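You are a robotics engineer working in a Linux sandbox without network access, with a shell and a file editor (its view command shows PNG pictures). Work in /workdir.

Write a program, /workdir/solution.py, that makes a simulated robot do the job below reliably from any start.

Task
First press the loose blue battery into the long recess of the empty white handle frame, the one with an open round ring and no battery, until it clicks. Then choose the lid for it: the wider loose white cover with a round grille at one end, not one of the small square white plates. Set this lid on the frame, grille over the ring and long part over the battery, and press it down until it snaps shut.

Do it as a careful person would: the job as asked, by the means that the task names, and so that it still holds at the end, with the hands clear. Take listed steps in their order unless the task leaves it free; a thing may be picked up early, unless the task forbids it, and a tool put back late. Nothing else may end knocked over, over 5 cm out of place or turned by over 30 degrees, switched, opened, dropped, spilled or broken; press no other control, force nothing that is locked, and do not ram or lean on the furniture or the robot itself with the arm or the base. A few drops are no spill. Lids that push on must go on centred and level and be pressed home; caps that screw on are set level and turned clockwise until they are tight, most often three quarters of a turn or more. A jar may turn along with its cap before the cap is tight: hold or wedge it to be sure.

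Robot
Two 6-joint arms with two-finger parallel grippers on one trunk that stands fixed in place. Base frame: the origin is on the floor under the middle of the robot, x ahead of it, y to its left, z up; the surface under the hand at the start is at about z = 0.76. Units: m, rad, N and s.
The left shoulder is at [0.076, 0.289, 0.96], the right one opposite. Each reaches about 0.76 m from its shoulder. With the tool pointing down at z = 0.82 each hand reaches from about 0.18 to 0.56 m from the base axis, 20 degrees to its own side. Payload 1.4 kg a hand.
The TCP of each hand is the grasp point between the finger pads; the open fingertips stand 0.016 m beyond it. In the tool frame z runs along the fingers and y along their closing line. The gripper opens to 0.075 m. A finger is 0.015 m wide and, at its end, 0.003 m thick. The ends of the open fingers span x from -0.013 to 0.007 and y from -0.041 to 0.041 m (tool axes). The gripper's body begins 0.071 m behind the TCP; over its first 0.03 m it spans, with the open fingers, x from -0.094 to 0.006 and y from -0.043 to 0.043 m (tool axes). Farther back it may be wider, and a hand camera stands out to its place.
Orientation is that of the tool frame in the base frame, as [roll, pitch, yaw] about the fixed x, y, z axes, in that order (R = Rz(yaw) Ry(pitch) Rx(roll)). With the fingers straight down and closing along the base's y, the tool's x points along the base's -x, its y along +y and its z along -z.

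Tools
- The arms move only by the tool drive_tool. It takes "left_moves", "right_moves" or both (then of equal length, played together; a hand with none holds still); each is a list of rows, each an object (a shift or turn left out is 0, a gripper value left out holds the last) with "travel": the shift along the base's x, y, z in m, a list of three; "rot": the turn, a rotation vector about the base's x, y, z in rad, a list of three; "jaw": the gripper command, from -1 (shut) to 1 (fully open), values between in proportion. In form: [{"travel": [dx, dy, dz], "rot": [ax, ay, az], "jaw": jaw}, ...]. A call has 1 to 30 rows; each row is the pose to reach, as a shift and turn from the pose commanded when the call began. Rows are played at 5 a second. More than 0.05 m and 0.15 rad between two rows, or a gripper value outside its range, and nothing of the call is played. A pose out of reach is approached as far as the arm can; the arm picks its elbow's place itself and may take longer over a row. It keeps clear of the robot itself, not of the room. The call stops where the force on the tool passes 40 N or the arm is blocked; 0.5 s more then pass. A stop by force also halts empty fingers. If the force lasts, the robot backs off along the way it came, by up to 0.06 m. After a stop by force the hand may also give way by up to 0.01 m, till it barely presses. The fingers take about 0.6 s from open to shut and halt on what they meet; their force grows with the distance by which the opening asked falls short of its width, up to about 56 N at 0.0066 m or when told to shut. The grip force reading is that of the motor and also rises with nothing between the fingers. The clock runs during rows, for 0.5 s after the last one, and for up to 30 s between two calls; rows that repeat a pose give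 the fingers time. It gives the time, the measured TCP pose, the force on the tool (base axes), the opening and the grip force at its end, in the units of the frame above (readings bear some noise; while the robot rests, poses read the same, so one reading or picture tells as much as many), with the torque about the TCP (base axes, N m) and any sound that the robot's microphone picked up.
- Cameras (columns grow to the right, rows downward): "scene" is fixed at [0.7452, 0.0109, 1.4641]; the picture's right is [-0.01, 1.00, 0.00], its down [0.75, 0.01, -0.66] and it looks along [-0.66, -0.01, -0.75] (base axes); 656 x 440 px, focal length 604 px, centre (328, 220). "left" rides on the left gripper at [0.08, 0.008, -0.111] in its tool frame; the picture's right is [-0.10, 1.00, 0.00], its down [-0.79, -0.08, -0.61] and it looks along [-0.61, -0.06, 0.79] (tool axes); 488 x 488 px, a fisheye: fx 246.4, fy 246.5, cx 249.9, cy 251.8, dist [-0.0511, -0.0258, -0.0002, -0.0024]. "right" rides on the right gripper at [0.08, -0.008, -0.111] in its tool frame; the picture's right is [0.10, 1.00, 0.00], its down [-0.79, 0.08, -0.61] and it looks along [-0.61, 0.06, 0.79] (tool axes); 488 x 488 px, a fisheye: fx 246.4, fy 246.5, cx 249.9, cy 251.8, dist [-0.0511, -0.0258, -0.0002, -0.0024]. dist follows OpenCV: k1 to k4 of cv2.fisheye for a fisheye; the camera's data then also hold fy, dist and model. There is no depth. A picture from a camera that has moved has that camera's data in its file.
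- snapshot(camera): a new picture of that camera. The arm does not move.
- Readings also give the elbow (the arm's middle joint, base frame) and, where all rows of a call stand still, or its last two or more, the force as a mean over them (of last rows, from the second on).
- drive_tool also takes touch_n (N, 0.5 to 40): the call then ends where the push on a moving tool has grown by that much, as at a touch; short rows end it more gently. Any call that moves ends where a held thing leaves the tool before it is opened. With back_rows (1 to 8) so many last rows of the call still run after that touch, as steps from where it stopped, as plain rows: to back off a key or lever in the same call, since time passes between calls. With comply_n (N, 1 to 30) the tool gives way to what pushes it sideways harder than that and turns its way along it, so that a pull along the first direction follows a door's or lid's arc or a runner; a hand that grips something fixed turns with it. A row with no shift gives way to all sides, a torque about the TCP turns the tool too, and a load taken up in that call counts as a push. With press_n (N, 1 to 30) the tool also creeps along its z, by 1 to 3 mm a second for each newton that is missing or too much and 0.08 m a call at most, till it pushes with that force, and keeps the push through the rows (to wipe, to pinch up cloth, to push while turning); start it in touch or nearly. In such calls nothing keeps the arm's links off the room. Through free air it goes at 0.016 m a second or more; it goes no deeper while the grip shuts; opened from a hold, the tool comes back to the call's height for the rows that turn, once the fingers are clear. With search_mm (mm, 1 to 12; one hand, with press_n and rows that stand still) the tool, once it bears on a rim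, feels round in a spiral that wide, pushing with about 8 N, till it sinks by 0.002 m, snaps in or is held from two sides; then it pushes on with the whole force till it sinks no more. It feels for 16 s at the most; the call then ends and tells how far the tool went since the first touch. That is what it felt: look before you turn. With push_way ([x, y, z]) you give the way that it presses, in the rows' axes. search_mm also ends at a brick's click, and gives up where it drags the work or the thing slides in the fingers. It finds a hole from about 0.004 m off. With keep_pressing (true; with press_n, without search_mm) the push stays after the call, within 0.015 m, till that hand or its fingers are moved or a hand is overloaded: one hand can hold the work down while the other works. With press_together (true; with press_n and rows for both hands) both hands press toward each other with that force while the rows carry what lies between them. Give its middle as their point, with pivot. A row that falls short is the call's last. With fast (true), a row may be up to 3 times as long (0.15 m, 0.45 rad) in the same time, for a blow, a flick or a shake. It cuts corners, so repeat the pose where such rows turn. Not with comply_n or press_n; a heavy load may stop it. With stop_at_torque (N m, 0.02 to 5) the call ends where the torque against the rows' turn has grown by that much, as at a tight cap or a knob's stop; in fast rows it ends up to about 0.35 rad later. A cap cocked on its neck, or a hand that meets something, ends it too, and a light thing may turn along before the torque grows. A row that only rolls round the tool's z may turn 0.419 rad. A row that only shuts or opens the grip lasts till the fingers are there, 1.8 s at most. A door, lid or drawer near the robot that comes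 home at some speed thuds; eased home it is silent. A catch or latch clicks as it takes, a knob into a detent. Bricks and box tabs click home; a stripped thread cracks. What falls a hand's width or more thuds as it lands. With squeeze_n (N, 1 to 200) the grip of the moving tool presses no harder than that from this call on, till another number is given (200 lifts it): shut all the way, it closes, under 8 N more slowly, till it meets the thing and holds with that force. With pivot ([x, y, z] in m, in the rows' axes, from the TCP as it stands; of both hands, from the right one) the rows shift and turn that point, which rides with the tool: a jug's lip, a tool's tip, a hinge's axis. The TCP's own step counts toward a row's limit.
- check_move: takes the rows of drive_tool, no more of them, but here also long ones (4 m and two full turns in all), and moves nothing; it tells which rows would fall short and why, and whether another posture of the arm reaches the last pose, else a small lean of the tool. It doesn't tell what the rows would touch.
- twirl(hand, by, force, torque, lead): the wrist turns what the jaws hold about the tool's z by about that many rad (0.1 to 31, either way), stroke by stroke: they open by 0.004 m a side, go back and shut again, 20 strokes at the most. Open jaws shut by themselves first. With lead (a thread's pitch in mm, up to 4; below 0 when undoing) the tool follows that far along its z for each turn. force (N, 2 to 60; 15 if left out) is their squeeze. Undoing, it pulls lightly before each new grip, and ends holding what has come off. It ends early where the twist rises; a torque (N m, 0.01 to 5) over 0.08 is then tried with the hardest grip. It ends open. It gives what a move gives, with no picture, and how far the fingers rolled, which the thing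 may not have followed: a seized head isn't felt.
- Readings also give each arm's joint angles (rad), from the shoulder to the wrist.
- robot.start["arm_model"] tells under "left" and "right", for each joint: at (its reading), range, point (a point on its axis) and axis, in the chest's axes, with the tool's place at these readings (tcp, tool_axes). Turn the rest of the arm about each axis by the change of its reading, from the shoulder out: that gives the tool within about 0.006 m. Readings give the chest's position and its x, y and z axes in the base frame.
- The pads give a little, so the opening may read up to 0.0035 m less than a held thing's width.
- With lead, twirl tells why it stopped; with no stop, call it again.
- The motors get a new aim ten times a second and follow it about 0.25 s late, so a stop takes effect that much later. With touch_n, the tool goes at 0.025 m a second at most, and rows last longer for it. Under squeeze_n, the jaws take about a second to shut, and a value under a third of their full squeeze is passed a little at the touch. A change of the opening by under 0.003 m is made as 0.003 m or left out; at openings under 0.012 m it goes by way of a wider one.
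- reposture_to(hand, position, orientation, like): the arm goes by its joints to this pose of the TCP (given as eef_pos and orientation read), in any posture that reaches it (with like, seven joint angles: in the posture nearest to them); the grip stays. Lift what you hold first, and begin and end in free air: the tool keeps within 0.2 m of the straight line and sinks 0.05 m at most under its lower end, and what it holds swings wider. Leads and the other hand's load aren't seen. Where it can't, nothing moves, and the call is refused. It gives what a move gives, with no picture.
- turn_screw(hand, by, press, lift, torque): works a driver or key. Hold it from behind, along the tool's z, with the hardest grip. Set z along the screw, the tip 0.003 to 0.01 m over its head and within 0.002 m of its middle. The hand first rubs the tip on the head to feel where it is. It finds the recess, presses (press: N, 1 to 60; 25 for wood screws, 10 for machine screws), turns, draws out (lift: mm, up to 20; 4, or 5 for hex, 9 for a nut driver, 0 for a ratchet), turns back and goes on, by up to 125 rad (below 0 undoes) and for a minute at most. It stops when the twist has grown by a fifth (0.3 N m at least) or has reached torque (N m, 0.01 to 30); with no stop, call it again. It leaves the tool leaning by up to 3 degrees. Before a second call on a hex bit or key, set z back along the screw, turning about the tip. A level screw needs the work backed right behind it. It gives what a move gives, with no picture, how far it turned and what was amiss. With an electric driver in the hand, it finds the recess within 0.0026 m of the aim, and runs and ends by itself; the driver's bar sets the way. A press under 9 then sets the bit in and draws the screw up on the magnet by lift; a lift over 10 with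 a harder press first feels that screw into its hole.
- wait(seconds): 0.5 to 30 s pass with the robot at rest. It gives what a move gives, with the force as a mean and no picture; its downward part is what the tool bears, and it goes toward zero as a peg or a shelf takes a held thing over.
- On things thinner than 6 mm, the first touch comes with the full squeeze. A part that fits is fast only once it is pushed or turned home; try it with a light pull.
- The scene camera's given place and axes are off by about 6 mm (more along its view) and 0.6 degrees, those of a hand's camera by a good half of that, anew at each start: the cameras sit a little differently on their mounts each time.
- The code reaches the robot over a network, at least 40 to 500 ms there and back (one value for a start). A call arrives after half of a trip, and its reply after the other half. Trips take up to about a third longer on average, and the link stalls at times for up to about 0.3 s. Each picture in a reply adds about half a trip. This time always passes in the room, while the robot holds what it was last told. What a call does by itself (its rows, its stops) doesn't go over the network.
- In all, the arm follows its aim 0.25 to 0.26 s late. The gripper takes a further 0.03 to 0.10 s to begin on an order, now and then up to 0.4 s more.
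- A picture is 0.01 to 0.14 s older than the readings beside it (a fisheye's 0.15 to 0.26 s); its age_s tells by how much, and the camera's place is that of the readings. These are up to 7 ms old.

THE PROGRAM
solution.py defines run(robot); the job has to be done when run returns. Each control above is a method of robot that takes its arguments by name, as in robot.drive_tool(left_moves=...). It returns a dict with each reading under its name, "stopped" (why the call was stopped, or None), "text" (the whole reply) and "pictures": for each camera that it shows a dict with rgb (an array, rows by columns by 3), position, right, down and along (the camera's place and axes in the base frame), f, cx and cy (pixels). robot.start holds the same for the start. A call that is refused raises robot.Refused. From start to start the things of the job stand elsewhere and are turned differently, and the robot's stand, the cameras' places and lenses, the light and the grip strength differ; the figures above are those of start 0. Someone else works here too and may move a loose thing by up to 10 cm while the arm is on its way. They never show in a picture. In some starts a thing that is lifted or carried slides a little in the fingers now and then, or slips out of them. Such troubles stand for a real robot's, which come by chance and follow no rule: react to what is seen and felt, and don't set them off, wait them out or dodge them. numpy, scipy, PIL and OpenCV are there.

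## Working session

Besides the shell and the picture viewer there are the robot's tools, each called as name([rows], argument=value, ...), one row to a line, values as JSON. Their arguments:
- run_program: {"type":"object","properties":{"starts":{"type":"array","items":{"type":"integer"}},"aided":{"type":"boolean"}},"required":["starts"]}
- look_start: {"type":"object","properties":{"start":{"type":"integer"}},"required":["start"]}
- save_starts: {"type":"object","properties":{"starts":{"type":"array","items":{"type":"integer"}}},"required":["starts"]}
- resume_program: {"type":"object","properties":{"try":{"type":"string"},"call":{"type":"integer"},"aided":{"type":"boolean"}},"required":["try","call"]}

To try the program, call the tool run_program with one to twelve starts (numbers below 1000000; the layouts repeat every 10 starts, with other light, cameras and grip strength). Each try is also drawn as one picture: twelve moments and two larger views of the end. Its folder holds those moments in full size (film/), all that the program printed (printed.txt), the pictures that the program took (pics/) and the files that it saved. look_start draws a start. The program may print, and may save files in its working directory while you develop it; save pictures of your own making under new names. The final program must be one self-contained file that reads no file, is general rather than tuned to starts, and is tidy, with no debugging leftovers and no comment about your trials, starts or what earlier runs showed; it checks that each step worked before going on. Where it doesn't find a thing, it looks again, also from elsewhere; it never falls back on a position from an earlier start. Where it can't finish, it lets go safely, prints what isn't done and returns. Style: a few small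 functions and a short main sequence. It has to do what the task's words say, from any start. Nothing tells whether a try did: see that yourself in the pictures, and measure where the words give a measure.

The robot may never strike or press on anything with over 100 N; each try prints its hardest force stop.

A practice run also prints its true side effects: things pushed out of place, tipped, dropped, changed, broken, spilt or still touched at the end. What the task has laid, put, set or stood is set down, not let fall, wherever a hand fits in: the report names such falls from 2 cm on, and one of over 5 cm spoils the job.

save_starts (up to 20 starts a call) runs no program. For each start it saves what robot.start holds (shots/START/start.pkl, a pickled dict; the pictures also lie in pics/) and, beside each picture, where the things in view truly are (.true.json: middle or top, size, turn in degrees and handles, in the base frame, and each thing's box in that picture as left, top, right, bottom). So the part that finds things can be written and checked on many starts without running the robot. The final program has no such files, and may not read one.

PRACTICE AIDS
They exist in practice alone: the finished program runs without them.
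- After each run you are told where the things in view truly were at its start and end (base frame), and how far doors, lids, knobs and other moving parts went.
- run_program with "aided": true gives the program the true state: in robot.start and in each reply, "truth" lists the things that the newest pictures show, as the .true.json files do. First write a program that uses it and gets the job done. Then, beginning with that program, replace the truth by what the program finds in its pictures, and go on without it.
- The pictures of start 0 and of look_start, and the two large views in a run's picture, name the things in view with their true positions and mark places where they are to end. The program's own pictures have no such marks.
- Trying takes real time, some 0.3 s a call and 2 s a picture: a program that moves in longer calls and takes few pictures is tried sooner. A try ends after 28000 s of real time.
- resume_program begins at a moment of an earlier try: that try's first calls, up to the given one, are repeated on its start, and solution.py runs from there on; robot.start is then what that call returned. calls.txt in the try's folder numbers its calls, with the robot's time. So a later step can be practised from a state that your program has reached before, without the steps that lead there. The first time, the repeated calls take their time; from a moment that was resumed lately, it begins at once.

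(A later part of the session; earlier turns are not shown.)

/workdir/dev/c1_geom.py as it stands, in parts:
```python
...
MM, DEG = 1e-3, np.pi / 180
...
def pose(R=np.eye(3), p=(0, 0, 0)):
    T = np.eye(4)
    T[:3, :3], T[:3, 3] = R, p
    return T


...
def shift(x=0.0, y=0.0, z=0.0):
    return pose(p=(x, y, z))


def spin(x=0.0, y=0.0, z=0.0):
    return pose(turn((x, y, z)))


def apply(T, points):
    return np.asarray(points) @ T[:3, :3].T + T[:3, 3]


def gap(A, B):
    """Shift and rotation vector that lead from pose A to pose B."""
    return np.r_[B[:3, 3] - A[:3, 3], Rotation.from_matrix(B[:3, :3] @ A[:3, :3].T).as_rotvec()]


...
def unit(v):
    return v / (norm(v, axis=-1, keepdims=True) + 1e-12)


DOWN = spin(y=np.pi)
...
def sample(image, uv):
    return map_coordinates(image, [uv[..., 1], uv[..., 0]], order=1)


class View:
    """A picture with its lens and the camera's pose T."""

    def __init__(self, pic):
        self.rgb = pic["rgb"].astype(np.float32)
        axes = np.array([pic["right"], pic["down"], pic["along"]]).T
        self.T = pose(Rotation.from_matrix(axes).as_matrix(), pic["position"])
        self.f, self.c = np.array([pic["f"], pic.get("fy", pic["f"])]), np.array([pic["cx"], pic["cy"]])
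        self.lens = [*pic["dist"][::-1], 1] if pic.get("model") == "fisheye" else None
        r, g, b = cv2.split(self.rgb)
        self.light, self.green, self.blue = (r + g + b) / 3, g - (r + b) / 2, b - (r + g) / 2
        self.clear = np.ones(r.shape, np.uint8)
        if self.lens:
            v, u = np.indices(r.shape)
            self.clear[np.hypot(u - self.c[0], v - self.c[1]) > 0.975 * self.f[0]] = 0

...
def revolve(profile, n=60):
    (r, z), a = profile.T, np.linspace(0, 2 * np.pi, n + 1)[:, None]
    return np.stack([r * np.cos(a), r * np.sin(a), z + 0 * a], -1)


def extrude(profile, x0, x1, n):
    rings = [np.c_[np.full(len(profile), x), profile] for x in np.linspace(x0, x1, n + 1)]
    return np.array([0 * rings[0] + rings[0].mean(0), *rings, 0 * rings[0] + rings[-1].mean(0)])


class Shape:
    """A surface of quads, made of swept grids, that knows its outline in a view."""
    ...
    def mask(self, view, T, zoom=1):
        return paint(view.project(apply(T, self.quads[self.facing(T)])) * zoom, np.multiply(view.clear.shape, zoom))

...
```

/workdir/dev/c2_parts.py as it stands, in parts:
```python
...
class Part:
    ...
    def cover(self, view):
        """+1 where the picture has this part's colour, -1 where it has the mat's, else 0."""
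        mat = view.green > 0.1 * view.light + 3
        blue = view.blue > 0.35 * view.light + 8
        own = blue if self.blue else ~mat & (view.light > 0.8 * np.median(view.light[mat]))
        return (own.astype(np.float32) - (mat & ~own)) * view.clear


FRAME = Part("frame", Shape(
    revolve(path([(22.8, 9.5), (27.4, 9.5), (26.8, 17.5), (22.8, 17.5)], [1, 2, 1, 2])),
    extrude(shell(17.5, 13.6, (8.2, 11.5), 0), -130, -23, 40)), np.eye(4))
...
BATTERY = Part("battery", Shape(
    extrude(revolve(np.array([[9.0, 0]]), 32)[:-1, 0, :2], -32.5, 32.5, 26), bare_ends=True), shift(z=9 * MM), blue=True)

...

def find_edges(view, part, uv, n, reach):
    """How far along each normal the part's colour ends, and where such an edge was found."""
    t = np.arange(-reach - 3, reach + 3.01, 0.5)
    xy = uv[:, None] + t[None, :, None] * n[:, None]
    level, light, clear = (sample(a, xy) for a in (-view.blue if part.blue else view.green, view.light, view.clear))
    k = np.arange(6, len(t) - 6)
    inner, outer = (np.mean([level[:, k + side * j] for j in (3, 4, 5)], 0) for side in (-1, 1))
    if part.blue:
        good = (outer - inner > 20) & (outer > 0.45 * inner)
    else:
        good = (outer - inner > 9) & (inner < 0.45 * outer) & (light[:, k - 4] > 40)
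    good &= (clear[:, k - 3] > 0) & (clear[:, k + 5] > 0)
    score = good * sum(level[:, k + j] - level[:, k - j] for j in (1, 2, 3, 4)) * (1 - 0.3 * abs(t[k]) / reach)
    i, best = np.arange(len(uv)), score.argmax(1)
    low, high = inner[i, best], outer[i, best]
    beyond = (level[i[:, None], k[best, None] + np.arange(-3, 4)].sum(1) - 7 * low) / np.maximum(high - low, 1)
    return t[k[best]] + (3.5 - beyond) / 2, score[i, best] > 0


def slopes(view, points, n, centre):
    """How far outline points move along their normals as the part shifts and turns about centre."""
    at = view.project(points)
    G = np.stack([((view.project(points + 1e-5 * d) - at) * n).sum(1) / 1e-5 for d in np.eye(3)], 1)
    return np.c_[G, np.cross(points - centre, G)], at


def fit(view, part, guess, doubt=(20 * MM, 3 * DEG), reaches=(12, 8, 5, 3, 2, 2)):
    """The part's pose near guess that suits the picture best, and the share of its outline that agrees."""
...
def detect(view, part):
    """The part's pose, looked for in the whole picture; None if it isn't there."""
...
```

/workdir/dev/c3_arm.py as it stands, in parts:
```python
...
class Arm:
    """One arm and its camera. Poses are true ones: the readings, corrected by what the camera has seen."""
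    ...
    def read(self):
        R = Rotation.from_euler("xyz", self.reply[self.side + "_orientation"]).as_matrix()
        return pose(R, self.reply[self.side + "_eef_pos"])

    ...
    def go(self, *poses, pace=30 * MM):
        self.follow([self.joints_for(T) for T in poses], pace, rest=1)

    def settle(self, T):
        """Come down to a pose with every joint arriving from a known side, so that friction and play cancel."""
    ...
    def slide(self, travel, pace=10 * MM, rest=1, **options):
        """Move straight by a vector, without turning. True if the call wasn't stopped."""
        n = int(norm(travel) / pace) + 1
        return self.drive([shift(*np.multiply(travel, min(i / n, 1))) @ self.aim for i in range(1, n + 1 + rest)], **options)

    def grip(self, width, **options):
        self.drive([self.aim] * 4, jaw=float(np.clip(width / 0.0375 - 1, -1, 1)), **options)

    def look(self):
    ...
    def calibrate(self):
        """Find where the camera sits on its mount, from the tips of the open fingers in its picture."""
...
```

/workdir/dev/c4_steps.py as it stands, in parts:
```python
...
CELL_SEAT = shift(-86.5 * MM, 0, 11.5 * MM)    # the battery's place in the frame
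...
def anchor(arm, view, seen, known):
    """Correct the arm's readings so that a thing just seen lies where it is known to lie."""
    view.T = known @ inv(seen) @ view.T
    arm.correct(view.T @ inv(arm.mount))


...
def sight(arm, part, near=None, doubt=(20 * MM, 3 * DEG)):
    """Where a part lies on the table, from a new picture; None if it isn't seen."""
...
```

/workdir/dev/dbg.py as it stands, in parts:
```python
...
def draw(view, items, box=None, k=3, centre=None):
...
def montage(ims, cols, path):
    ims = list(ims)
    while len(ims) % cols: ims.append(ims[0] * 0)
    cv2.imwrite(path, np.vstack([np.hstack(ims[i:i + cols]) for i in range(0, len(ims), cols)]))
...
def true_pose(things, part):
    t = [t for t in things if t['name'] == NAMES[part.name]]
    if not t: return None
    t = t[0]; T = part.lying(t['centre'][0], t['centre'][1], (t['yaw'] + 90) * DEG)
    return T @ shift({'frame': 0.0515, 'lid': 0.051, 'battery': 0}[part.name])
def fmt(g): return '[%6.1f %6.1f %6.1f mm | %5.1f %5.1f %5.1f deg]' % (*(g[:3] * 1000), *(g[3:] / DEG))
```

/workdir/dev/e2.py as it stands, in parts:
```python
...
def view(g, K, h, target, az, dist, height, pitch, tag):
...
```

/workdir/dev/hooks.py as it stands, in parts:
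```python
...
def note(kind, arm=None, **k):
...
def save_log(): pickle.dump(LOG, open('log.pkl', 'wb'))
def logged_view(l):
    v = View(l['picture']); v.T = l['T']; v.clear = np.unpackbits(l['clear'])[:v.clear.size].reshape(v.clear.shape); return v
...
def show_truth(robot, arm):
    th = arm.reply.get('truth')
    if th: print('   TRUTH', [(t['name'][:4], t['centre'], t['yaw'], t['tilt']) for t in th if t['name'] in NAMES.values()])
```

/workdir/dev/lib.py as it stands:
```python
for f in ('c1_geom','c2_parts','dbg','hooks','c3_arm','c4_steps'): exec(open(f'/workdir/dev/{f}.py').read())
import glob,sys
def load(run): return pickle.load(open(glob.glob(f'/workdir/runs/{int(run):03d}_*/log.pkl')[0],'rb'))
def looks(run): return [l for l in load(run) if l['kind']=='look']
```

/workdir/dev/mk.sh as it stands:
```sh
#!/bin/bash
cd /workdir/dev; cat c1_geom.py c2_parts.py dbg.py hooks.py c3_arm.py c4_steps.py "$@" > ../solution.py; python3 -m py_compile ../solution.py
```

View /workdir/pics/m0.png

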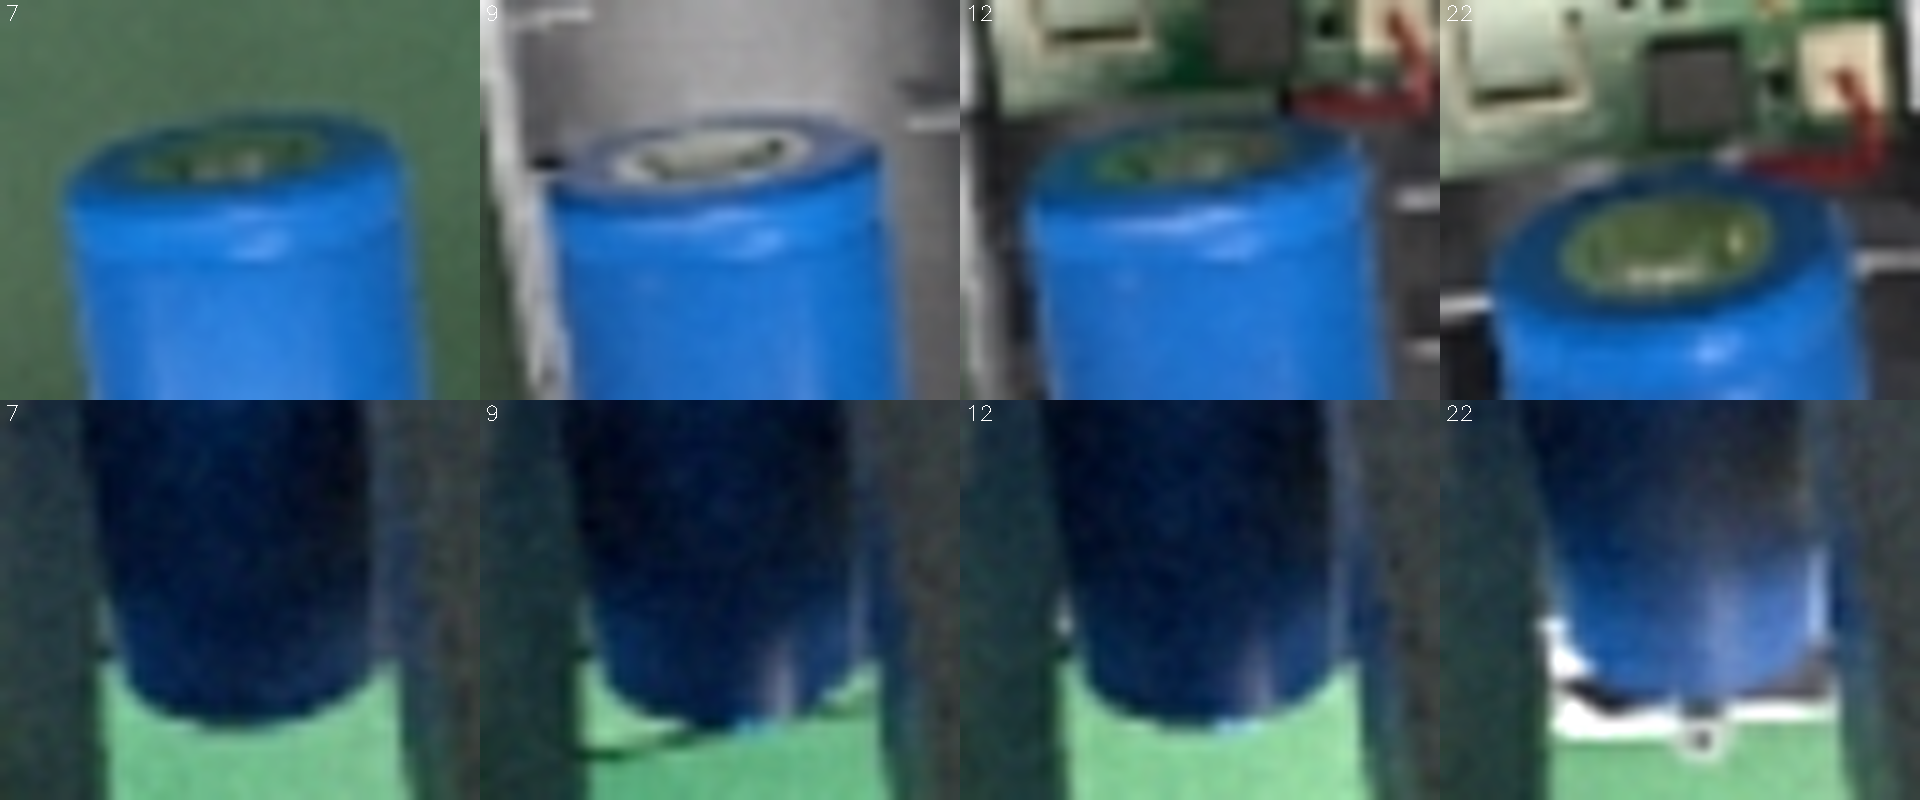

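```bash
cd /workdir; python3 - <<'E'
import re
s=open('dev/c2_parts.py').read()
a=s.index('def find_edges'); b=s.index('def slopes')
s=s[:a]+'''def find_edges(view, part, uv, n, reach):
    """How far along each normal the part's colour ends, and where such an edge was found."""
    t = np.arange(-reach - 3, reach + 3.01, 0.5)
    xy = uv[:, None] + t[None, :, None] * n[:, None]
    colour, clear = np.stack([sample(c, xy) for c in cv2.split(view.rgb)], -1), sample(view.clear, xy)
    level = colour if part.blue else greenness(colour)[..., None]
    k = np.arange(6, len(t) - 6)
    inner, outer = (np.mean([level[:, k + side * j] for j in (3, 4, 5)], 0) for side in (-1, 1))
    if part.blue:
        good = is_blue(inner) & ~is_blue(outer)
    else:
        good = ((outer - inner > 9) & (inner < 0.45 * outer))[..., 0] & (colour[:, k - 4].mean(-1) > 40)
    good &= (clear[:, k - 3] > 0) & (clear[:, k + 5] > 0)
    rise = (sum(level[:, k + j] - level[:, k - j] for j in (1, 2, 3, 4)) * unit(outer - inner)).sum(-1)
    score = good * rise * (1 - 0.3 * abs(t[k]) / reach)
    i, best = np.arange(len(uv)), score.argmax(1)
    low, step = inner[i, best], (outer - inner)[i, best]
    beyond = ((level[i[:, None], k[best, None] + np.arange(-3, 4)].sum(1) - 7 * low) * step).sum(1)
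    return t[k[best]] + (3.5 - beyond / np.maximum((step * step).sum(1), 1)) / 2, score[i, best] > 0


'''+s[b:]
s=s.replace('''        mat = view.green > 0.1 * view.light + 3
        blue = view.blue > 0.35 * view.light + 8
        own = blue if self.blue else ~mat & (view.light > 0.8 * np.median(view.light[mat]))
''','''        light = view.rgb.mean(-1)
        mat = greenness(view.rgb) > 0.1 * light + 3
        own = is_blue(view.rgb) if self.blue else ~mat & (light > 0.8 * np.median(light[mat]))
''')
open('dev/c2_parts.py','w').write(s)
s=open('dev/c1_geom.py').read()
s=s.replace('''        r, g, b = cv2.split(self.rgb)
        self.light, self.green, self.blue = (r + g + b) / 3, g - (r + b) / 2, b - (r + g) / 2
        self.clear = np.ones(r.shape, np.uint8)
        if self.lens:
            v, u = np.indices(r.shape)
''','''        self.clear = np.ones(self.rgb.shape[:2], np.uint8)
        if self.lens:
            v, u = np.indices(self.clear.shape)
''')
s=s.replace('''class View:''','''def greenness(rgb):
    return rgb @ np.float32([-0.5, 1, -0.5])


def is_blue(rgb):
    return rgb @ np.float32([-0.62, -0.62, 0.88]) > 8


class View:''')
open('dev/c1_geom.py','w').write(s)
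E
cat > dev/t10.py <<'E'
exec(open('/workdir/dev/lib.py').read())
Lg=load(7)
Ls=[]; truth=None
for l in Lg:
    if l['kind']=='drive': truth=l['reply'].get('truth') or truth
    else: l['truth']=truth; Ls.append(l)
rad=float(sys.argv[1]); hl=float(sys.argv[2])
BATTERY.shape=Shape(extrude(revolve(np.array([[rad, 0]]), 32)[:-1, 0, :2], -hl, hl, 26), bare_ends=True)
ims=[]
for i,l in enumerate(Ls):
    v=logged_view(l); fs={n:T for n,T,s in l['fits']}
    if 'battery' not in fs: continue
    B,sh=fit(v,BATTERY,v.T@fs['battery'],(5*MM,5*DEG),(8,5,3,2,2)); rms=np.sqrt(np.mean(fit.last['r']**2))
    G=l['mount']@inv(v.T)@B
    out='%2d sh %.2f rms %.2f inhand %s'%(i,sh,rms,fmt(gap(DOWN,G)))
    if i in (1,2,3,4,7,9,12,17,18,22): ims.append(draw(v,[(BATTERY,B)],(380,640),5))
    if 'frame' in fs or i<4:
        v2=logged_view(l); v2.clear[cv2.dilate(BATTERY.shape.mask(v,inv(v.T)@B),np.ones((5,5)))>0]=0
        if 'frame' in fs: F,s2=fit(v2,FRAME,v.T@fs['frame'],(5*MM,2*DEG),(5,3,2,2))
        else: F=detect(v2,FRAME)
        if F is not None:
            rel=inv(F)@B; out+=' rel '+str((rel[:3,3]*1000).round(1))+' pitch %.1f'%(np.arcsin(-rel[2,0])/DEG)
            t={a['name']:a for a in l['truth']}
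            Ft=true_pose(l['truth'],FRAME); out+=' truth '+str((apply(inv(Ft),t['battery cell']['centre'])*1000).round(1))+str(t['battery cell']['tilt'])
    print(out)
montage(ims,5,'/workdir/pics/m0.png')
E
python3 dev/t10.py 9 32.5
```

```text
 2 sh 0.99 rms 0.14 inhand [  12.4    8.4   83.8 mm |   0.1   0.0  -1.7 deg] rel [-120.4 -128.8    9.5] pitch 2.8 truth [-116.2 -129.8    9. ]0
 3 sh 0.98 rms 0.28 inhand [   6.4   -0.8   28.4 mm |  -0.2  -0.9   0.2 deg] rel [-379.9 -238.7   -5.9] pitch -8.4 truth [-116.2 -129.8    9. ]0
 4 sh 0.93 rms 0.50 inhand [   6.2    0.6   20.8 mm |  -0.2  -3.7  -0.2 deg]
 7 sh 0.73 rms 0.15 inhand [   0.2   -0.3   11.1 mm |  -0.1   2.5   0.8 deg]
 8 sh 0.69 rms 0.45 inhand [  -0.9   -0.2   12.2 mm |  -0.0   1.5   0.3 deg]
10 sh 0.72 rms 0.20 inhand [   0.9   -0.4    9.9 mm |  -0.2   3.7   1.1 deg] rel [-85.7   0.1  30.8] pitch 3.0 truth [-82.8   0.2  28. ]4
11 sh 0.75 rms 0.31 inhand [   1.5   -0.0    9.6 mm |  -0.2   2.8   0.4 deg] rel [-83.6  -1.6  29. ] pitch 2.0 truth [-81.5  -1.7  26. ]4
12 sh 0.74 rms 0.23 inhand [   0.9   -0.4   10.3 mm |  -0.2   3.3   1.2 deg] rel [-86.3   1.5  28.6] pitch 2.3 truth [-83.9   1.1  26. ]5
13 sh 0.73 rms 0.27 inhand [   1.0   -0.4    9.7 mm |  -0.2   4.0   1.1 deg] rel [-85.1  -0.4  29.7] pitch 2.1 truth [-82.6  -0.8  26. ]5
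14 sh 0.72 rms 0.26 inhand [   1.0   -0.3    9.7 mm |  -0.2   3.8   1.0 deg] rel [-85.1  -0.4  29.6] pitch 2.0 truth [-82.6  -0.8  26. ]5
15 sh 0.73 rms 0.23 inhand [   0.9   -0.3    9.8 mm |  -0.2   4.1   1.1 deg] rel [-85.4  -0.4  29.2] pitch 2.5 truth [-82.6  -0.8  26. ]5
16 sh 0.71 rms 0.31 inhand [  -0.1   -0.2   10.1 mm |  -0.3   6.0   0.9 deg] rel [-86.5  -0.4  28.1] pitch 4.3 truth [-83.7   0.1  26. ]3
17 sh 0.70 rms 0.26 inhand [  -0.6   -0.3    9.8 mm |  -0.3   8.9   0.9 deg] rel [-87.8  -0.4  25.2] pitch 7.4 truth [-83.7   0.1  23. ]1
18 sh 0.90 rms 0.80 inhand [   5.8    0.2    4.7 mm |  -0.4   7.0   0.0 deg] rel [-82.   -0.9  25.7] pitch 5.3 truth [-83.6  -0.4  20. ]7
19 sh 0.96 rms 0.66 inhand [   6.0    0.1    4.6 mm |  -0.4   7.5   0.6 deg] rel [-81.8  -0.6  25.5] pitch 6.0 truth [-83.6  -0.4  20. ]8
20 sh 0.94 rms 0.59 inhand [   6.1    0.2    4.2 mm |  -0.3   7.4   0.4 deg] rel [-81.8  -0.8  25.8] pitch 6.0 truth [-83.6  -0.4  20. ]8
21 sh 0.90 rms 0.72 inhand [   6.3   -0.0    4.2 mm |  -0.4   7.8   0.9 deg] rel [-81.6  -0.6  25.9] pitch 6.4 truth [-84.6  -0.5  20. ]8
22 sh 0.89 rms 0.70 inhand [   6.2   -0.0    4.1 mm |  -0.3   7.6   0.8 deg] rel [-81.8  -0.6  25.6] pitch 6.6 truth [-84.7   0.5  20. ]8
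```

View /workdir/pics/m0.png

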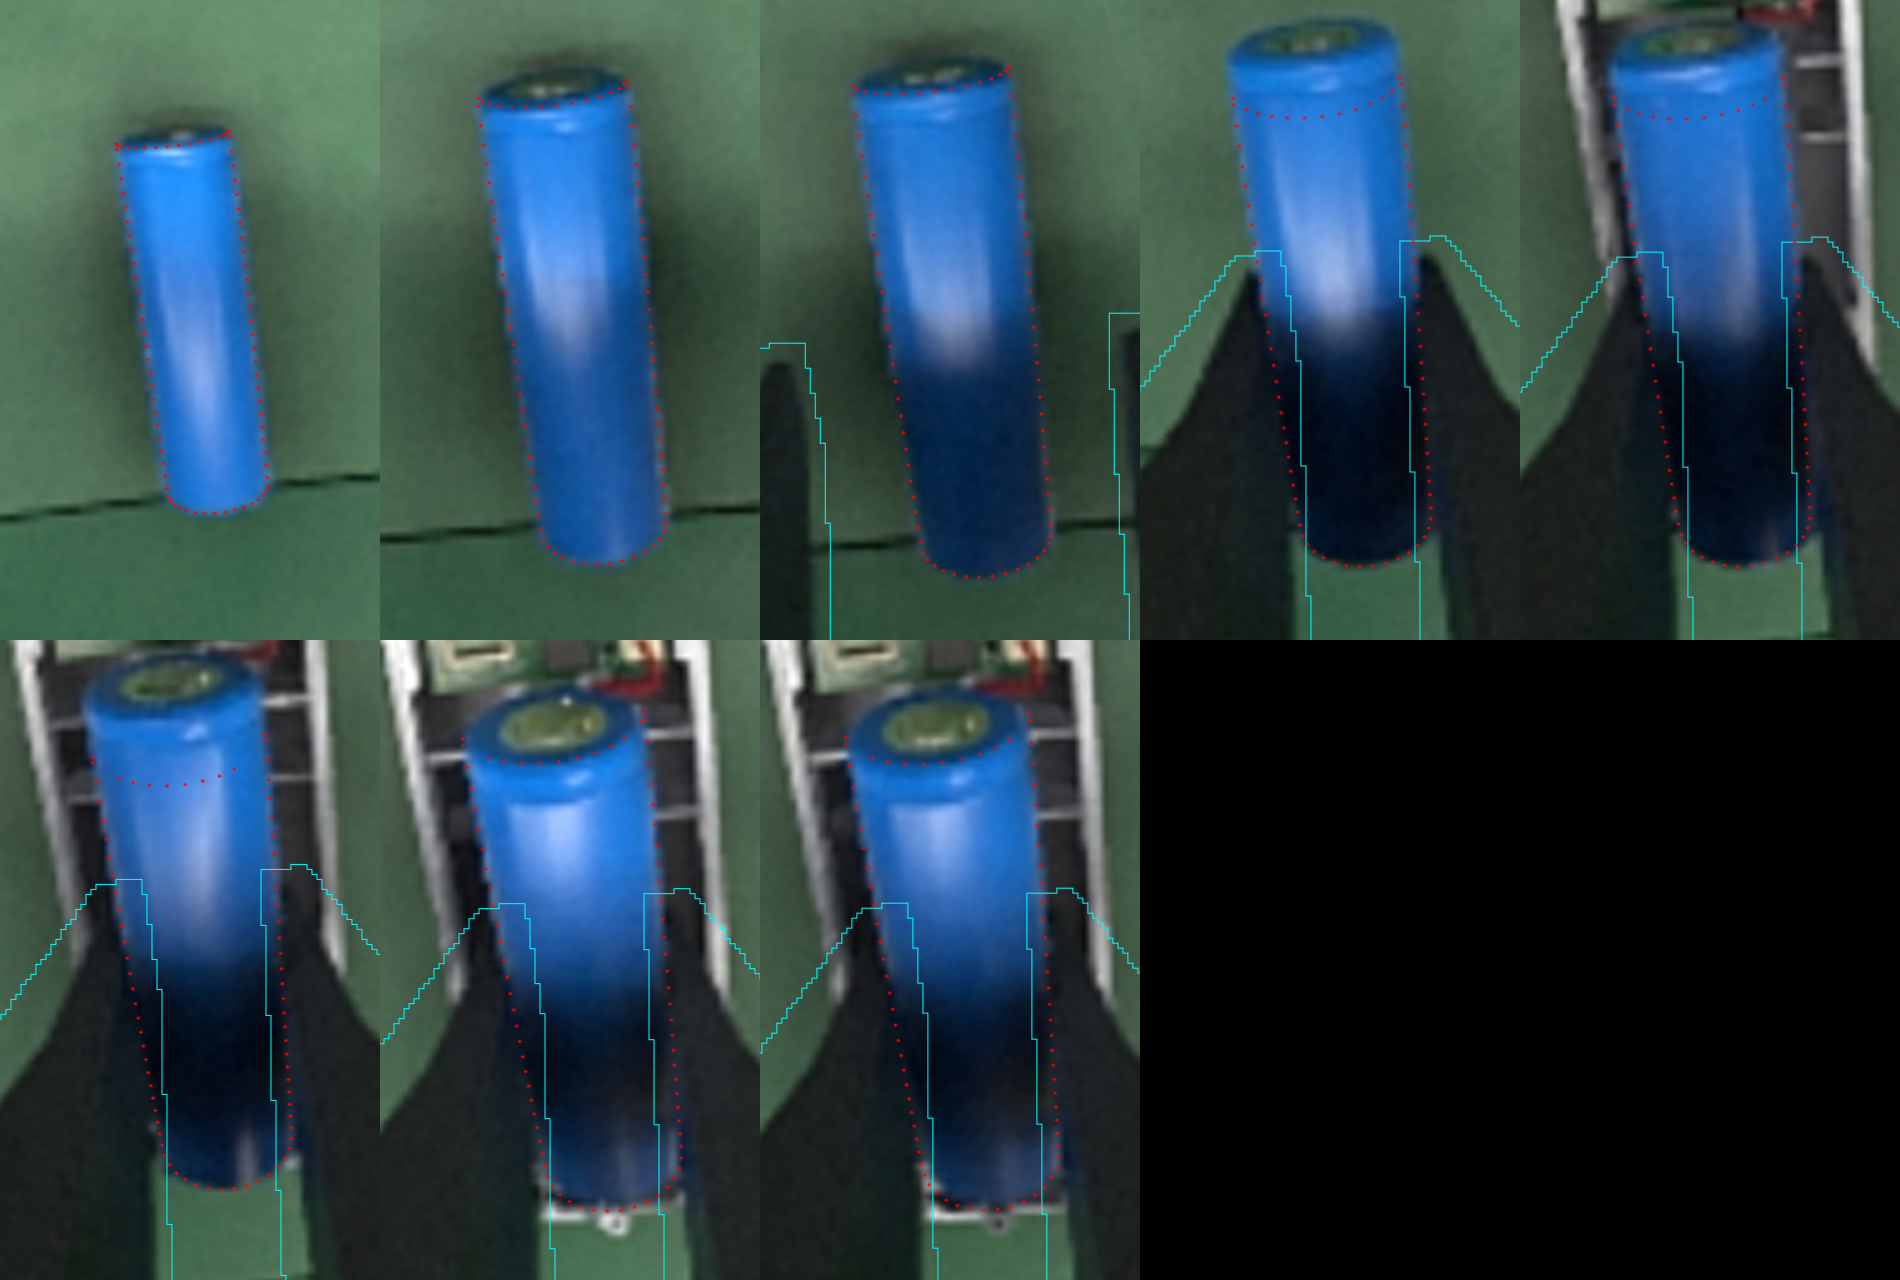

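```bash
cd /workdir; python3 - <<'E'
s=open('dev/c2_parts.py').read()
s=s.replace("good = is_blue(inner) & ~is_blue(outer)","good = (blueness(inner) > 0) & (blueness(outer) < 0.5 * blueness(inner))")
s=s.replace("own = is_blue(view.rgb) if","own = blueness(view.rgb) > 0 if")
open('dev/c2_parts.py','w').write(s)
s=open('dev/c1_geom.py').read()
s=s.replace('''def is_blue(rgb):
    return rgb @ np.float32([-0.62, -0.62, 0.88]) > 8''','''def blueness(rgb):
    return rgb @ np.float32([-0.62, -0.62, 0.88]) - 8''')
open('dev/c1_geom.py','w').write(s)
s=open('dev/t10.py').read()
s=s.replace("B,sh=fit(v,BATTERY,v.T@fs['battery'],(5*MM,5*DEG),(8,5,3,2,2));","g=v.T@fs['battery']; B,sh=max((fit(v,BATTERY,g@shift(d*MM),(10*MM,8*DEG),(12,8,5,3,2,2)) for d in (-6,0,6)),key=lambda a:a[1]); B,sh=fit(v,BATTERY,B,(10*MM,8*DEG),(3,2,2));")
open('dev/t10.py','w').write(s)
E
python3 dev/t10.py 9 32.5;python3 dev/t10.py 9 32
```

```text
 2 sh 0.99 rms 0.13 inhand [  13.0    8.4   82.3 mm |   0.5   1.0  -1.7 deg] rel [-119.8 -128.8   11. ] pitch 3.9 truth [-116.2 -129.8    9. ]0
 3 sh 0.99 rms 0.21 inhand [   6.7   -0.8   27.8 mm |  -0.6  -0.4   0.3 deg] rel [-379.9 -239.1   -5.3] pitch -7.9 truth [-116.2 -129.8    9. ]0
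 4 sh 0.93 rms 0.44 inhand [   6.3    0.6   20.5 mm |  -0.1  -3.3  -0.2 deg]
 7 sh 0.99 rms 0.30 inhand [   4.9   -0.1    8.9 mm |  -0.2  -3.6   0.2 deg]
 8 sh 0.90 rms 0.39 inhand [   4.8   -0.1    9.4 mm |   0.1  -4.7   0.1 deg]
10 sh 0.97 rms 0.31 inhand [   5.8   -0.1    7.4 mm |  -0.2  -1.7   0.6 deg] rel [-80.8  -0.1  33.2] pitch -2.4 truth [-82.8   0.2  28. ]4
11 sh 0.97 rms 0.35 inhand [   5.7    0.0    7.5 mm |  -0.3  -1.8   0.4 deg] rel [-79.4  -1.6  31.1] pitch -2.7 truth [-81.5  -1.7  26. ]4
12 sh 0.98 rms 0.39 inhand [   5.5   -0.0    7.8 mm |   0.0  -2.0   0.4 deg] rel [-81.6   1.1  31. ] pitch -2.9 truth [-83.9   1.1  26. ]5
13 sh 0.99 rms 0.32 inhand [   6.0   -0.0    7.1 mm |  -0.1  -1.5   0.5 deg] rel [-80.1  -0.7  32.1] pitch -3.4 truth [-82.6  -0.8  26. ]5
14 sh 0.97 rms 0.30 inhand [   5.9   -0.0    7.2 mm |  -0.2  -1.5   0.5 deg] rel [-80.2  -0.6  31.9] pitch -3.4 truth [-82.6  -0.8  26. ]5
15 sh 0.98 rms 0.22 inhand [   5.9   -0.0    7.2 mm |  -0.2  -1.5   0.5 deg] rel [-80.2  -0.7  31.6] pitch -3.1 truth [-82.6  -0.8  26. ]5
16 sh 0.93 rms 0.53 inhand [   5.8    0.1    7.0 mm |  -0.0  -0.2   0.2 deg] rel [-80.5  -0.7  31. ] pitch -1.8 truth [-83.7   0.1  26. ]3
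17 sh 0.95 rms 0.32 inhand [   6.2    0.1    5.6 mm |  -0.1   3.7   0.4 deg] rel [-80.9  -0.7  29.2] pitch 2.2 truth [-83.7   0.1  23. ]1
18 sh 1.00 rms 0.46 inhand [   6.1    0.2    4.2 mm |  -0.3   7.7   0.3 deg] rel [-81.7  -0.9  26.2] pitch 6.0 truth [-83.6  -0.4  20. ]7
19 sh 1.00 rms 0.46 inhand [   6.1    0.2    4.2 mm |  -0.4   7.8   0.5 deg] rel [-81.7  -0.7  25.9] pitch 6.3 truth [-83.6  -0.4  20. ]8
20 sh 0.94 rms 0.66 inhand [   6.3    0.1    3.9 mm |  -0.3   8.0   0.6 deg] rel [-81.5  -0.7  26.1] pitch 6.6 truth [-83.6  -0.4  20. ]8
21 sh 0.93 rms 0.80 inhand [   6.4    0.0    3.9 mm |  -0.3   8.1   0.8 deg] rel [-81.5  -0.7  26.1] pitch 6.7 truth [-84.6  -0.5  20. ]8
22 sh 0.94 rms 0.75 inhand [   6.3    0.0    3.8 mm |  -0.1   8.1   0.7 deg] rel [-81.7  -0.6  25.8] pitch 7.1 truth [-84.7   0.5  20. ]8
 2 sh 0.99 rms 0.12 inhand [  13.1    8.4   81.8 mm |   0.3  -0.8  -1.7 deg] rel [-119.7 -128.7   11.5] pitch 2.0 truth [-116.2 -129.8    9. ]0
 3 sh 0.99 rms 0.39 inhand [   6.9   -0.8   27.6 mm |  -0.4  -1.8   0.2 deg] rel [-380.  -239.3   -5.1] pitch -9.2 truth [-116.2 -129.8    9. ]0
 4 sh 0.91 rms 0.46 inhand [   6.5    0.6   20.1 mm |   0.3  -4.6  -0.3 deg]
 7 sh 0.98 rms 0.35 inhand [   5.2   -0.0    8.5 mm |  -0.1  -4.7   0.1 deg]
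 8 sh 0.90 rms 0.41 inhand [   5.1   -0.1    9.0 mm |   0.0  -5.7   0.1 deg]
10 sh 0.99 rms 0.29 inhand [   6.0   -0.0    7.1 mm |  -0.1  -2.7   0.4 deg] rel [-80.6  -0.2  33.6] pitch -3.5 truth [-82.8   0.2  28. ]4
11 sh 0.99 rms 0.29 inhand [   6.0    0.1    7.1 mm |  -0.3  -2.9   0.3 deg] rel [-79.1  -1.6  31.5] pitch -3.7 truth [-81.5  -1.7  26. ]4
12 sh 0.96 rms 0.56 inhand [   5.7    0.0    7.4 mm |   0.1  -3.1   0.2 deg] rel [-81.3   1.1  31.4] pitch -4.0 truth [-83.9   1.1  26. ]5
13 sh 0.99 rms 0.29 inhand [   6.2    0.0    6.8 mm |  -0.1  -2.5   0.4 deg] rel [-79.8  -0.7  32.4] pitch -4.4 truth [-82.6  -0.8  26. ]5
14 sh 0.99 rms 0.31 inhand [   6.2    0.0    6.8 mm |  -0.2  -2.6   0.4 deg] rel [-79.9  -0.7  32.3] pitch -4.4 truth [-82.6  -0.8  26. ]5
15 sh 0.99 rms 0.27 inhand [   6.2    0.0    6.8 mm |  -0.2  -2.6   0.4 deg] rel [-80.   -0.7  32. ] pitch -4.2 truth [-82.6  -0.8  26. ]5
16 sh 0.93 rms 0.52 inhand [   6.1    0.2    6.6 mm |  -0.0  -1.2   0.2 deg] rel [-80.2  -0.7  31.4] pitch -2.8 truth [-83.7   0.1  26. ]3
17 sh 0.95 rms 0.32 inhand [   6.6    0.2    5.1 mm |   0.0   2.9   0.3 deg] rel [-80.5  -0.7  29.7] pitch 1.4 truth [-83.7   0.1  23. ]1
18 sh 1.00 rms 0.46 inhand [   6.4    0.2    3.9 mm |  -0.4   7.0   0.3 deg] rel [-81.4  -0.9  26.5] pitch 5.3 truth [-83.6  -0.4  20. ]7
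19 sh 0.98 rms 0.57 inhand [   6.4    0.2    3.8 mm |  -0.4   7.1   0.5 deg] rel [-81.4  -0.7  26.3] pitch 5.6 truth [-83.6  -0.4  20. ]8
20 sh 0.94 rms 0.68 inhand [   6.6    0.1    3.5 mm |  -0.2   7.3   0.5 deg] rel [-81.2  -0.7  26.5] pitch 5.9 truth [-83.6  -0.4  20. ]8
21 sh 0.93 rms 0.74 inhand [   6.6    0.0    3.6 mm |  -0.3   7.3   0.8 deg] rel [-81.2  -0.7  26.4] pitch 5.9 truth [-84.6  -0.5  20. ]8
22 sh 0.96 rms 0.65 inhand [   6.6    0.1    3.5 mm |  -0.2   7.3   0.6 deg] rel [-81.4  -0.7  26.2] pitch 6.3 truth [-84.7   0.5  20. ]8
```

```bash
cd /workdir; python3 dev/t10.py 9.3 32.5;python3 dev/t10.py 9.35 33; grep -o '"name": "battery cell"[^}]*}' shots/4/pics/*scene.true.json; cat runs/007_start4/pics/028_left.json
```

```text
 2 sh 0.99 rms 0.17 inhand [  11.1    8.4   87.4 mm |  -0.0  -2.9  -1.7 deg] rel [-121.5 -129.     5.8] pitch -0.1 truth [-116.2 -129.8    9. ]0
 3 sh 0.99 rms 0.20 inhand [   4.6   -1.1   31.9 mm |   0.2  -3.3   0.1 deg] rel [-379.7 -236.5   -9. ] pitch -10.8 truth [-116.2 -129.8    9. ]0
 4 sh 0.92 rms 0.47 inhand [   4.4    0.4   23.8 mm |   1.8  -6.0  -0.3 deg]
 7 sh 0.99 rms 0.32 inhand [   3.0   -0.3   11.9 mm |   0.3  -6.0   0.0 deg]
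 8 sh 0.95 rms 0.29 inhand [   3.0   -0.3   12.5 mm |   0.2  -6.8  -0.1 deg]
10 sh 0.98 rms 0.61 inhand [   3.8   -0.3   10.6 mm |   0.0  -4.0   0.3 deg] rel [-82.8   0.   30.1] pitch -4.8 truth [-82.8   0.2  28. ]4
11 sh 0.98 rms 0.52 inhand [   3.8   -0.2   10.5 mm |  -0.0  -4.1   0.2 deg] rel [-81.3  -1.4  28.1] pitch -4.9 truth [-81.5  -1.7  26. ]4
12 sh 0.97 rms 0.49 inhand [   3.6   -0.2   10.9 mm |   0.4  -4.2   0.2 deg] rel [-83.5   1.3  27.9] pitch -5.1 truth [-83.9   1.1  26. ]5
13 sh 1.00 rms 0.29 inhand [   4.1   -0.2   10.3 mm |   0.1  -3.8   0.2 deg] rel [-82.1  -0.5  29. ] pitch -5.7 truth [-82.6  -0.8  26. ]5
14 sh 0.99 rms 0.58 inhand [   4.0   -0.2   10.4 mm |   0.1  -3.8   0.2 deg] rel [-82.2  -0.5  28.9] pitch -5.7 truth [-82.6  -0.8  26. ]5
15 sh 0.99 rms 0.29 inhand [   4.0   -0.2   10.4 mm |   0.0  -3.8   0.3 deg] rel [-82.3  -0.5  28.5] pitch -5.4 truth [-82.6  -0.8  26. ]5
16 sh 0.92 rms 0.54 inhand [   3.9   -0.1   10.2 mm |   0.1  -2.3   0.1 deg] rel [-82.5  -0.5  27.9] pitch -4.0 truth [-83.7   0.1  26. ]3
17 sh 0.96 rms 0.31 inhand [   4.5   -0.1    8.5 mm |   0.2   1.9   0.2 deg] rel [-82.7  -0.5  26.3] pitch 0.4 truth [-83.7   0.1  23. ]1
18 sh 0.98 rms 0.46 inhand [   4.2   -0.0    7.3 mm |  -0.3   6.1   0.2 deg] rel [-83.7  -0.6  23.2] pitch 4.4 truth [-83.6  -0.4  20. ]7
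19 sh 1.00 rms 0.62 inhand [   4.3   -0.2    7.2 mm |  -0.1   6.3   0.5 deg] rel [-83.6  -0.4  22.9] pitch 4.8 truth [-83.6  -0.4  20. ]8
20 sh 0.96 rms 0.68 inhand [   4.4   -0.1    6.9 mm |  -0.1   6.4   0.4 deg] rel [-83.5  -0.5  23.1] pitch 5.1 truth [-83.6  -0.4  20. ]8
21 sh 0.96 rms 0.66 inhand [   4.4   -0.2    7.0 mm |  -0.2   6.5   0.6 deg] rel [-83.5  -0.4  23.1] pitch 5.1 truth [-84.6  -0.5  20. ]8
22 sh 0.98 rms 0.66 inhand [   4.4   -0.2    7.0 mm |  -0.1   6.5   0.5 deg] rel [-83.7  -0.4  22.8] pitch 5.5 truth [-84.7   0.5  20. ]8
 2 sh 0.99 rms 0.11 inhand [  10.6    8.4   88.9 mm |   0.1  -1.6  -1.7 deg] rel [-121.9 -129.1    4.4] pitch 1.2 truth [-116.2 -129.8    9. ]0
 3 sh 0.99 rms 0.39 inhand [   4.1   -1.1   32.8 mm |  -0.1  -2.4   0.1 deg] rel [-379.6 -235.8   -9.9] pitch -9.9 truth [-116.2 -129.8    9. ]0
 4 sh 0.91 rms 0.48 inhand [   3.8    0.3   24.9 mm |   1.4  -5.1  -0.3 deg]
 7 sh 0.98 rms 0.36 inhand [   2.4   -0.4   12.9 mm |   0.1  -5.2   0.0 deg]
 8 sh 0.93 rms 0.38 inhand [   2.4   -0.4   13.5 mm |   0.4  -6.0   0.0 deg]
10 sh 0.99 rms 0.61 inhand [   3.2   -0.3   11.5 mm |  -0.0  -3.3   0.4 deg] rel [-83.4   0.1  29.2] pitch -4.0 truth [-82.8   0.2  28. ]4
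11 sh 0.99 rms 0.27 inhand [   3.2   -0.3   11.5 mm |  -0.2  -3.4   0.3 deg] rel [-81.9  -1.4  27.1] pitch -4.2 truth [-81.5  -1.7  26. ]4
12 sh 0.98 rms 0.52 inhand [   2.9   -0.3   11.8 mm |   0.1  -3.6   0.1 deg] rel [-84.2   1.4  27. ] pitch -4.6 truth [-83.9   1.1  26. ]5
13 sh 1.00 rms 0.30 inhand [   3.5   -0.3   11.2 mm |   0.1  -3.0   0.3 deg] rel [-82.8  -0.5  28.1] pitch -4.9 truth [-82.6  -0.8  26. ]5
14 sh 0.99 rms 0.31 inhand [   3.4   -0.3   11.3 mm |   0.0  -3.1   0.3 deg] rel [-82.8  -0.4  28. ] pitch -5.0 truth [-82.6  -0.8  26. ]5
15 sh 0.99 rms 0.28 inhand [   3.4   -0.3   11.3 mm |  -0.0  -3.1   0.4 deg] rel [-82.9  -0.5  27.6] pitch -4.7 truth [-82.6  -0.8  26. ]5
16 sh 0.93 rms 0.52 inhand [   3.3   -0.2   11.1 mm |   0.0  -1.7   0.1 deg] rel [-83.1  -0.4  27. ] pitch -3.3 truth [-83.7   0.1  26. ]3
17 sh 0.96 rms 0.30 inhand [   3.8   -0.2    9.4 mm |   0.2   2.5   0.3 deg] rel [-83.4  -0.4  25.4] pitch 1.0 truth [-83.7   0.1  23. ]1
18 sh 0.96 rms 0.45 inhand [   3.6   -0.1    8.1 mm |  -0.2   6.5   0.2 deg] rel [-84.3  -0.6  22.4] pitch 4.8 truth [-83.6  -0.4  20. ]7
19 sh 1.00 rms 0.62 inhand [   3.7   -0.2    8.1 mm |  -0.1   6.8   0.5 deg] rel [-84.3  -0.4  22. ] pitch 5.3 truth [-83.6  -0.4  20. ]8
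20 sh 0.96 rms 0.67 inhand [   3.8   -0.2    7.8 mm |  -0.1   6.9   0.5 deg] rel [-84.1  -0.4  22.3] pitch 5.5 truth [-83.6  -0.4  20. ]8
21 sh 0.93 rms 0.74 inhand [   3.8   -0.3    7.9 mm |  -0.2   7.0   0.7 deg] rel [-84.1  -0.4  22.2] pitch 5.6 truth [-84.6  -0.5  20. ]8
22 sh 0.98 rms 0.65 inhand [   3.8   -0.3    7.8 mm |  -0.2   7.0   0.6 deg] rel [-84.3  -0.4  21.9] pitch 6.0 truth [-84.7   0.5  20. ]8
"name": "battery cell", "centre": [0.335, 0.17, 0.769], "size": [0.018, 0.065, 0.018], "yaw": 90.0, "tilt": 0, "foot_top_z": [0.76, 0.778], "box": [464, 334, 497, 382]}
{"position": [0.2084, 0.0527, 0.907], "right": [0.1869, 0.9823, 0.0125], "down": [0.7795, -0.156, 0.6066], "along": [0.5978, -0.1036, -0.7949], "f": 246.4, "cx": 249.9, "cy": 251.8, "fy": 246.5, "dist": [-0.0511, -0.0258, -0.0002, -0.0024], "model": "fisheye", "age_s": 0.253}
```

```bash
cd /workdir; sed -i 's/np.array(\[\[9.0, 0\]\]), 32)/np.array([[9.35, 0]]), 32)/' dev/c2_parts.py; cat > dev/e5.py <<'E'


def park(arm):
    s = 1 if arm.side == 'left' else -1
    arm.go(shift(0.27, s * 0.36, 0.95) @ DOWN)

def run(robot):
    try: main(robot)
    finally: save_log()

def main(robot):
    L, R = Arm(robot, 'left'), Arm(robot, 'right')
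    print(L.calibrate(), L.mount[:3, 3])
    sv = View(robot.start['pictures']['scene'])
    F, B = detect(sv, FRAME), detect(sv, BATTERY)
    F, B = level(FRAME, F), level(BATTERY, B)
    park(R)
    F = sight(L, FRAME, F)
    if B[0, 0] < 0: B = B @ spin(z=np.pi)
    hold = shift(z=13 * MM) @ DOWN
    L.go(B @ shift(0.02, 0, 0.06) @ hold); B = sight(L, BATTERY, B, (20 * MM, 0.5 * DEG))
    L.grip(0.04)
    L.settle(B @ shift(0, 0, 0.014) @ hold); B = sight(L, BATTERY, B, (10 * MM, 0.5 * DEG))
    L.settle(B @ hold); L.look()
    L.grip(0.0); L.look()
    G = inv(L.pose()) @ B
    L.slide([0, 0, 0.04])
    def inhand(G):
        v = L.look(); T, sh = fit(v, BATTERY, L.pose() @ G, (6 * MM, 6 * DEG), (12, 8, 5, 3, 2, 2)); note('fit', view=v, part=BATTERY, T=T, share=sh)
        G = inv(L.pose()) @ T
        x = G[:3, 0]; z = unit(np.cross(x, [0, 1, 0])); G = pose(np.c_[x, np.cross(z, x), z], G[:3, 3])
        print('   inhand %.2f' % sh, fmt(gap(DOWN, G))); return G, v
    def both(G, F):
        G, v = inhand(G)
        v.clear[cv2.dilate(BATTERY.shape.mask(v, inv(L.mount) @ G), np.ones((5, 5))) > 0] = 0
        T, sh = fit(v, FRAME, F, (3 * MM, 1 * DEG), (8, 5, 3, 2, 2)); note('fit', view=v, part=FRAME, T=T, share=sh)
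        print('   frame %.2f' % sh, fmt(gap(F, T))); anchor(L, v, T, F)
        print('   rel', fmt(gap(np.eye(4), inv(F @ seat) @ L.pose() @ G))); show_truth(robot, L)
        return G
    G, v = inhand(G); show_truth(robot, L)
    seat = CELL_SEAT @ spin(z=np.pi)
    L.go(shift(z=0.035) @ F @ seat @ inv(G)); G, v = inhand(G); F = sight(L, FRAME, F)
    for h in (0.022, 0.022, 0.022, 0.022):
        L.settle(shift(z=h) @ F @ seat @ inv(G)); G = both(G, F)
    for i in range(14):
        L.slide([0, 0, -0.004], pace=2 * MM, rest=3); G = both(G, F)
E
dev/mk.sh e5.py
```

```text
(no output)
```

run_program(starts=[4], aided=true)

```text
start 4: the program ran to its end; ended at 59 s after 53 calls; force stops 0; side effects: cell s1 is still touched; picture: runs/008_start4/film.png
truly, at the start (base frame, m): handle frame middle [0.255, 0.049, 0.771], turned 83.0 degrees; rear shell middle [0.387, -0.2, 0.779], turned 90.0 degrees; battery cell middle [0.335, 0.17, 0.769], turned 90.0 degrees; screw tray middle [0.619, 0.028, 0.773], turned 94.0 degrees; screw tray middle [0.638, 0.115, 0.773], turned 96.0 degrees
truly, at the end (base frame, m): handle frame middle [0.252, 0.048, 0.77], turned 84.0 degrees; battery cell middle [0.287, 0.044, 0.777], turned 82.0 degrees; rear shell middle [0.387, -0.2, 0.779], turned 90.0 degrees; screw tray middle [0.619, 0.028, 0.773], turned 94.0 degrees; screw tray middle [0.638, 0.115, 0.773], turned 96.0 degrees; fan rotor middle [0.588, -0.422, 0.793], turned to 0.0 degrees (shut 0.0, open 360.0); motor housing middle [0.588, -0.422, 0.773], turned -135.0 degrees; driver bit middle [0.623, 0.315, 0.778], turned to 0.0 degrees (shut 0.0, open 360.0)
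truly, parts that move: fan rotor turns from 0 (shut) to 360 (open) degrees: 0 at the start, 0 to 0 on the way, 0 at the end; vane wheel turns from 0 (shut) to 360 (open) degrees: 0 at the start, 0 to 0 on the way, 0 at the end; fan button slides from 0 (shut) to 1 (open) mm: -0 at the start, -0 to -0 on the way, -0 at the end; driver bit turns from 0 (shut) to 360 (open) degrees: 0 at the start, 0 to 0 on the way, 0 at the end
   0.3   -0.1   19.4 mm |  -0.0   0.9  -0.3 deg]
   frame 0.93 [  -1.0   -0.5   -0.1 mm |   0.1  -1.1   0.2 deg]
   rel [   0.7   -0.4    6.5 mm |   0.6   8.6  -0.4 deg]
   TRUTH [('hand', [0.253, 0.048, 0.77], 84.0, 0), ('batt', [0.288, 0.044, 0.778], 82.0, 11), ('rear', [0.387, -0.2, 0.779], 90.0, 6)]
  t  51.4 l n6 p[290.7  42.9 795.9] off[   3.7   -4.5   28.0 mm |  -1.6   0.0   0.1 deg] F[-0.7, 0.9, 10.9] w0.0166  
   inhand 0.95 [   0.5   -0.2   19.1 mm |  -0.0   2.2  -0.0 deg]
   frame 0.95 [  -0.2    0.1   -0.5 mm |   0.2  -0.6  -0.1 deg]
   rel [   0.6   -0.4    5.1 mm |   0.2  10.8  -0.5 deg]
   TRUTH [('hand', [0.252, 0.048, 0.77], 84.0, 0), ('batt', [0.287, 0.044, 0.778], 82.0, 12), ('rear', [0.387, -0.2, 0.779], 90.0, 6)]
  t  53.4 l n6 p[291.2  42.9 795. ] off[   3.6   -4.6   31.6 mm |  -1.6   0.1   0.1 deg] F[-0.1, 2.5, 14.4] w0.0166  
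   inhand 0.99 [   0.4   -0.1   19.0 mm |  -0.0   2.4  -0.1 deg]
   frame 0.96 [  -0.1   -0.1    0.1 mm |   0.3  -0.0   0.0 deg]
   rel [   0.6   -0.3    4.7 mm |  -0.0  11.2  -0.5 deg]
   TRUTH [('hand', [0.252, 0.048, 0.77], 84.0, 0), ('batt', [0.287, 0.044, 0.777], 82.0, 12), ('rear', [0.387, -0.2, 0.779], 90.0, 6)]
  t  55.3 l n6 p[291.1  43.  794.8] off[   3.4   -4.7   35.5 mm |  -1.6   0.1   0.2 deg] F[-0.1, 2.0, 15.9] w0.0166  
   inhand 0.97 [   0.5   -0.1   18.9 mm |  -0.0   2.5  -0.2 deg]
   frame 0.96 [  -0.2   -0.2   -0.1 mm |   0.3   0.0   0.1 deg]
   rel [   0.6   -0.3    4.9 mm |  -0.3  11.3  -0.4 deg]
   TRUTH [('hand', [0.252, 0.048, 0.77], 84.0, 0), ('batt', [0.287, 0.044, 0.777], 82.0, 12), ('rear', [0.387, -0.2, 0.779], 90.0, 6)]
  t  57.3 l n6 p[291.3  43.1 794.8] off[   3.4   -4.8   39.3 mm |  -1.6   0.2   0.2 deg] F[-1.3, 3.4, 17.8] w0.0166  
   inhand 0.97 [   0.5   -0.1   19.0 mm |  -0.0   2.4  -0.2 deg]
   frame 0.96 [  -0.0   -0.1   -0.2 mm |   0.0   0.0  -0.0 deg]
   rel [   0.6   -0.3    4.8 mm |  -0.3  11.2  -0.5 deg]
   TRUTH [('hand', [0.252, 0.048, 0.77], 84.0, 0), ('batt', [0.287, 0.044, 0.777], 82.0, 12), ('rear', [0.387, -0.2, 0.779], 90.0, 6)]
  t  59.3 l n6 p[291.3  43.3 794.7] off[   3.4   -4.7   43.0 mm |  -1.7   0.3   0.2 deg] F[-0.3, 2.9, 18.8] w0.0166  
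   inhand 0.98 [   0.4   -0.1   19.1 mm |  -0.0   2.2  -0.3 deg]
   frame 0.97 [   0.0    0.1   -0.2 mm |   0.1   0.1  -0.1 deg]
   rel [   0.6   -0.2    4.6 mm |  -0.5  11.0  -0.2 deg]
   TRUTH [('hand', [0.252, 0.048, 0.77], 84.0, 0), ('batt', [0.287, 0.044, 0.777], 82.0, 12), ('rear', [0.387, -0.2, 0.779], 90.0, 6)]
```

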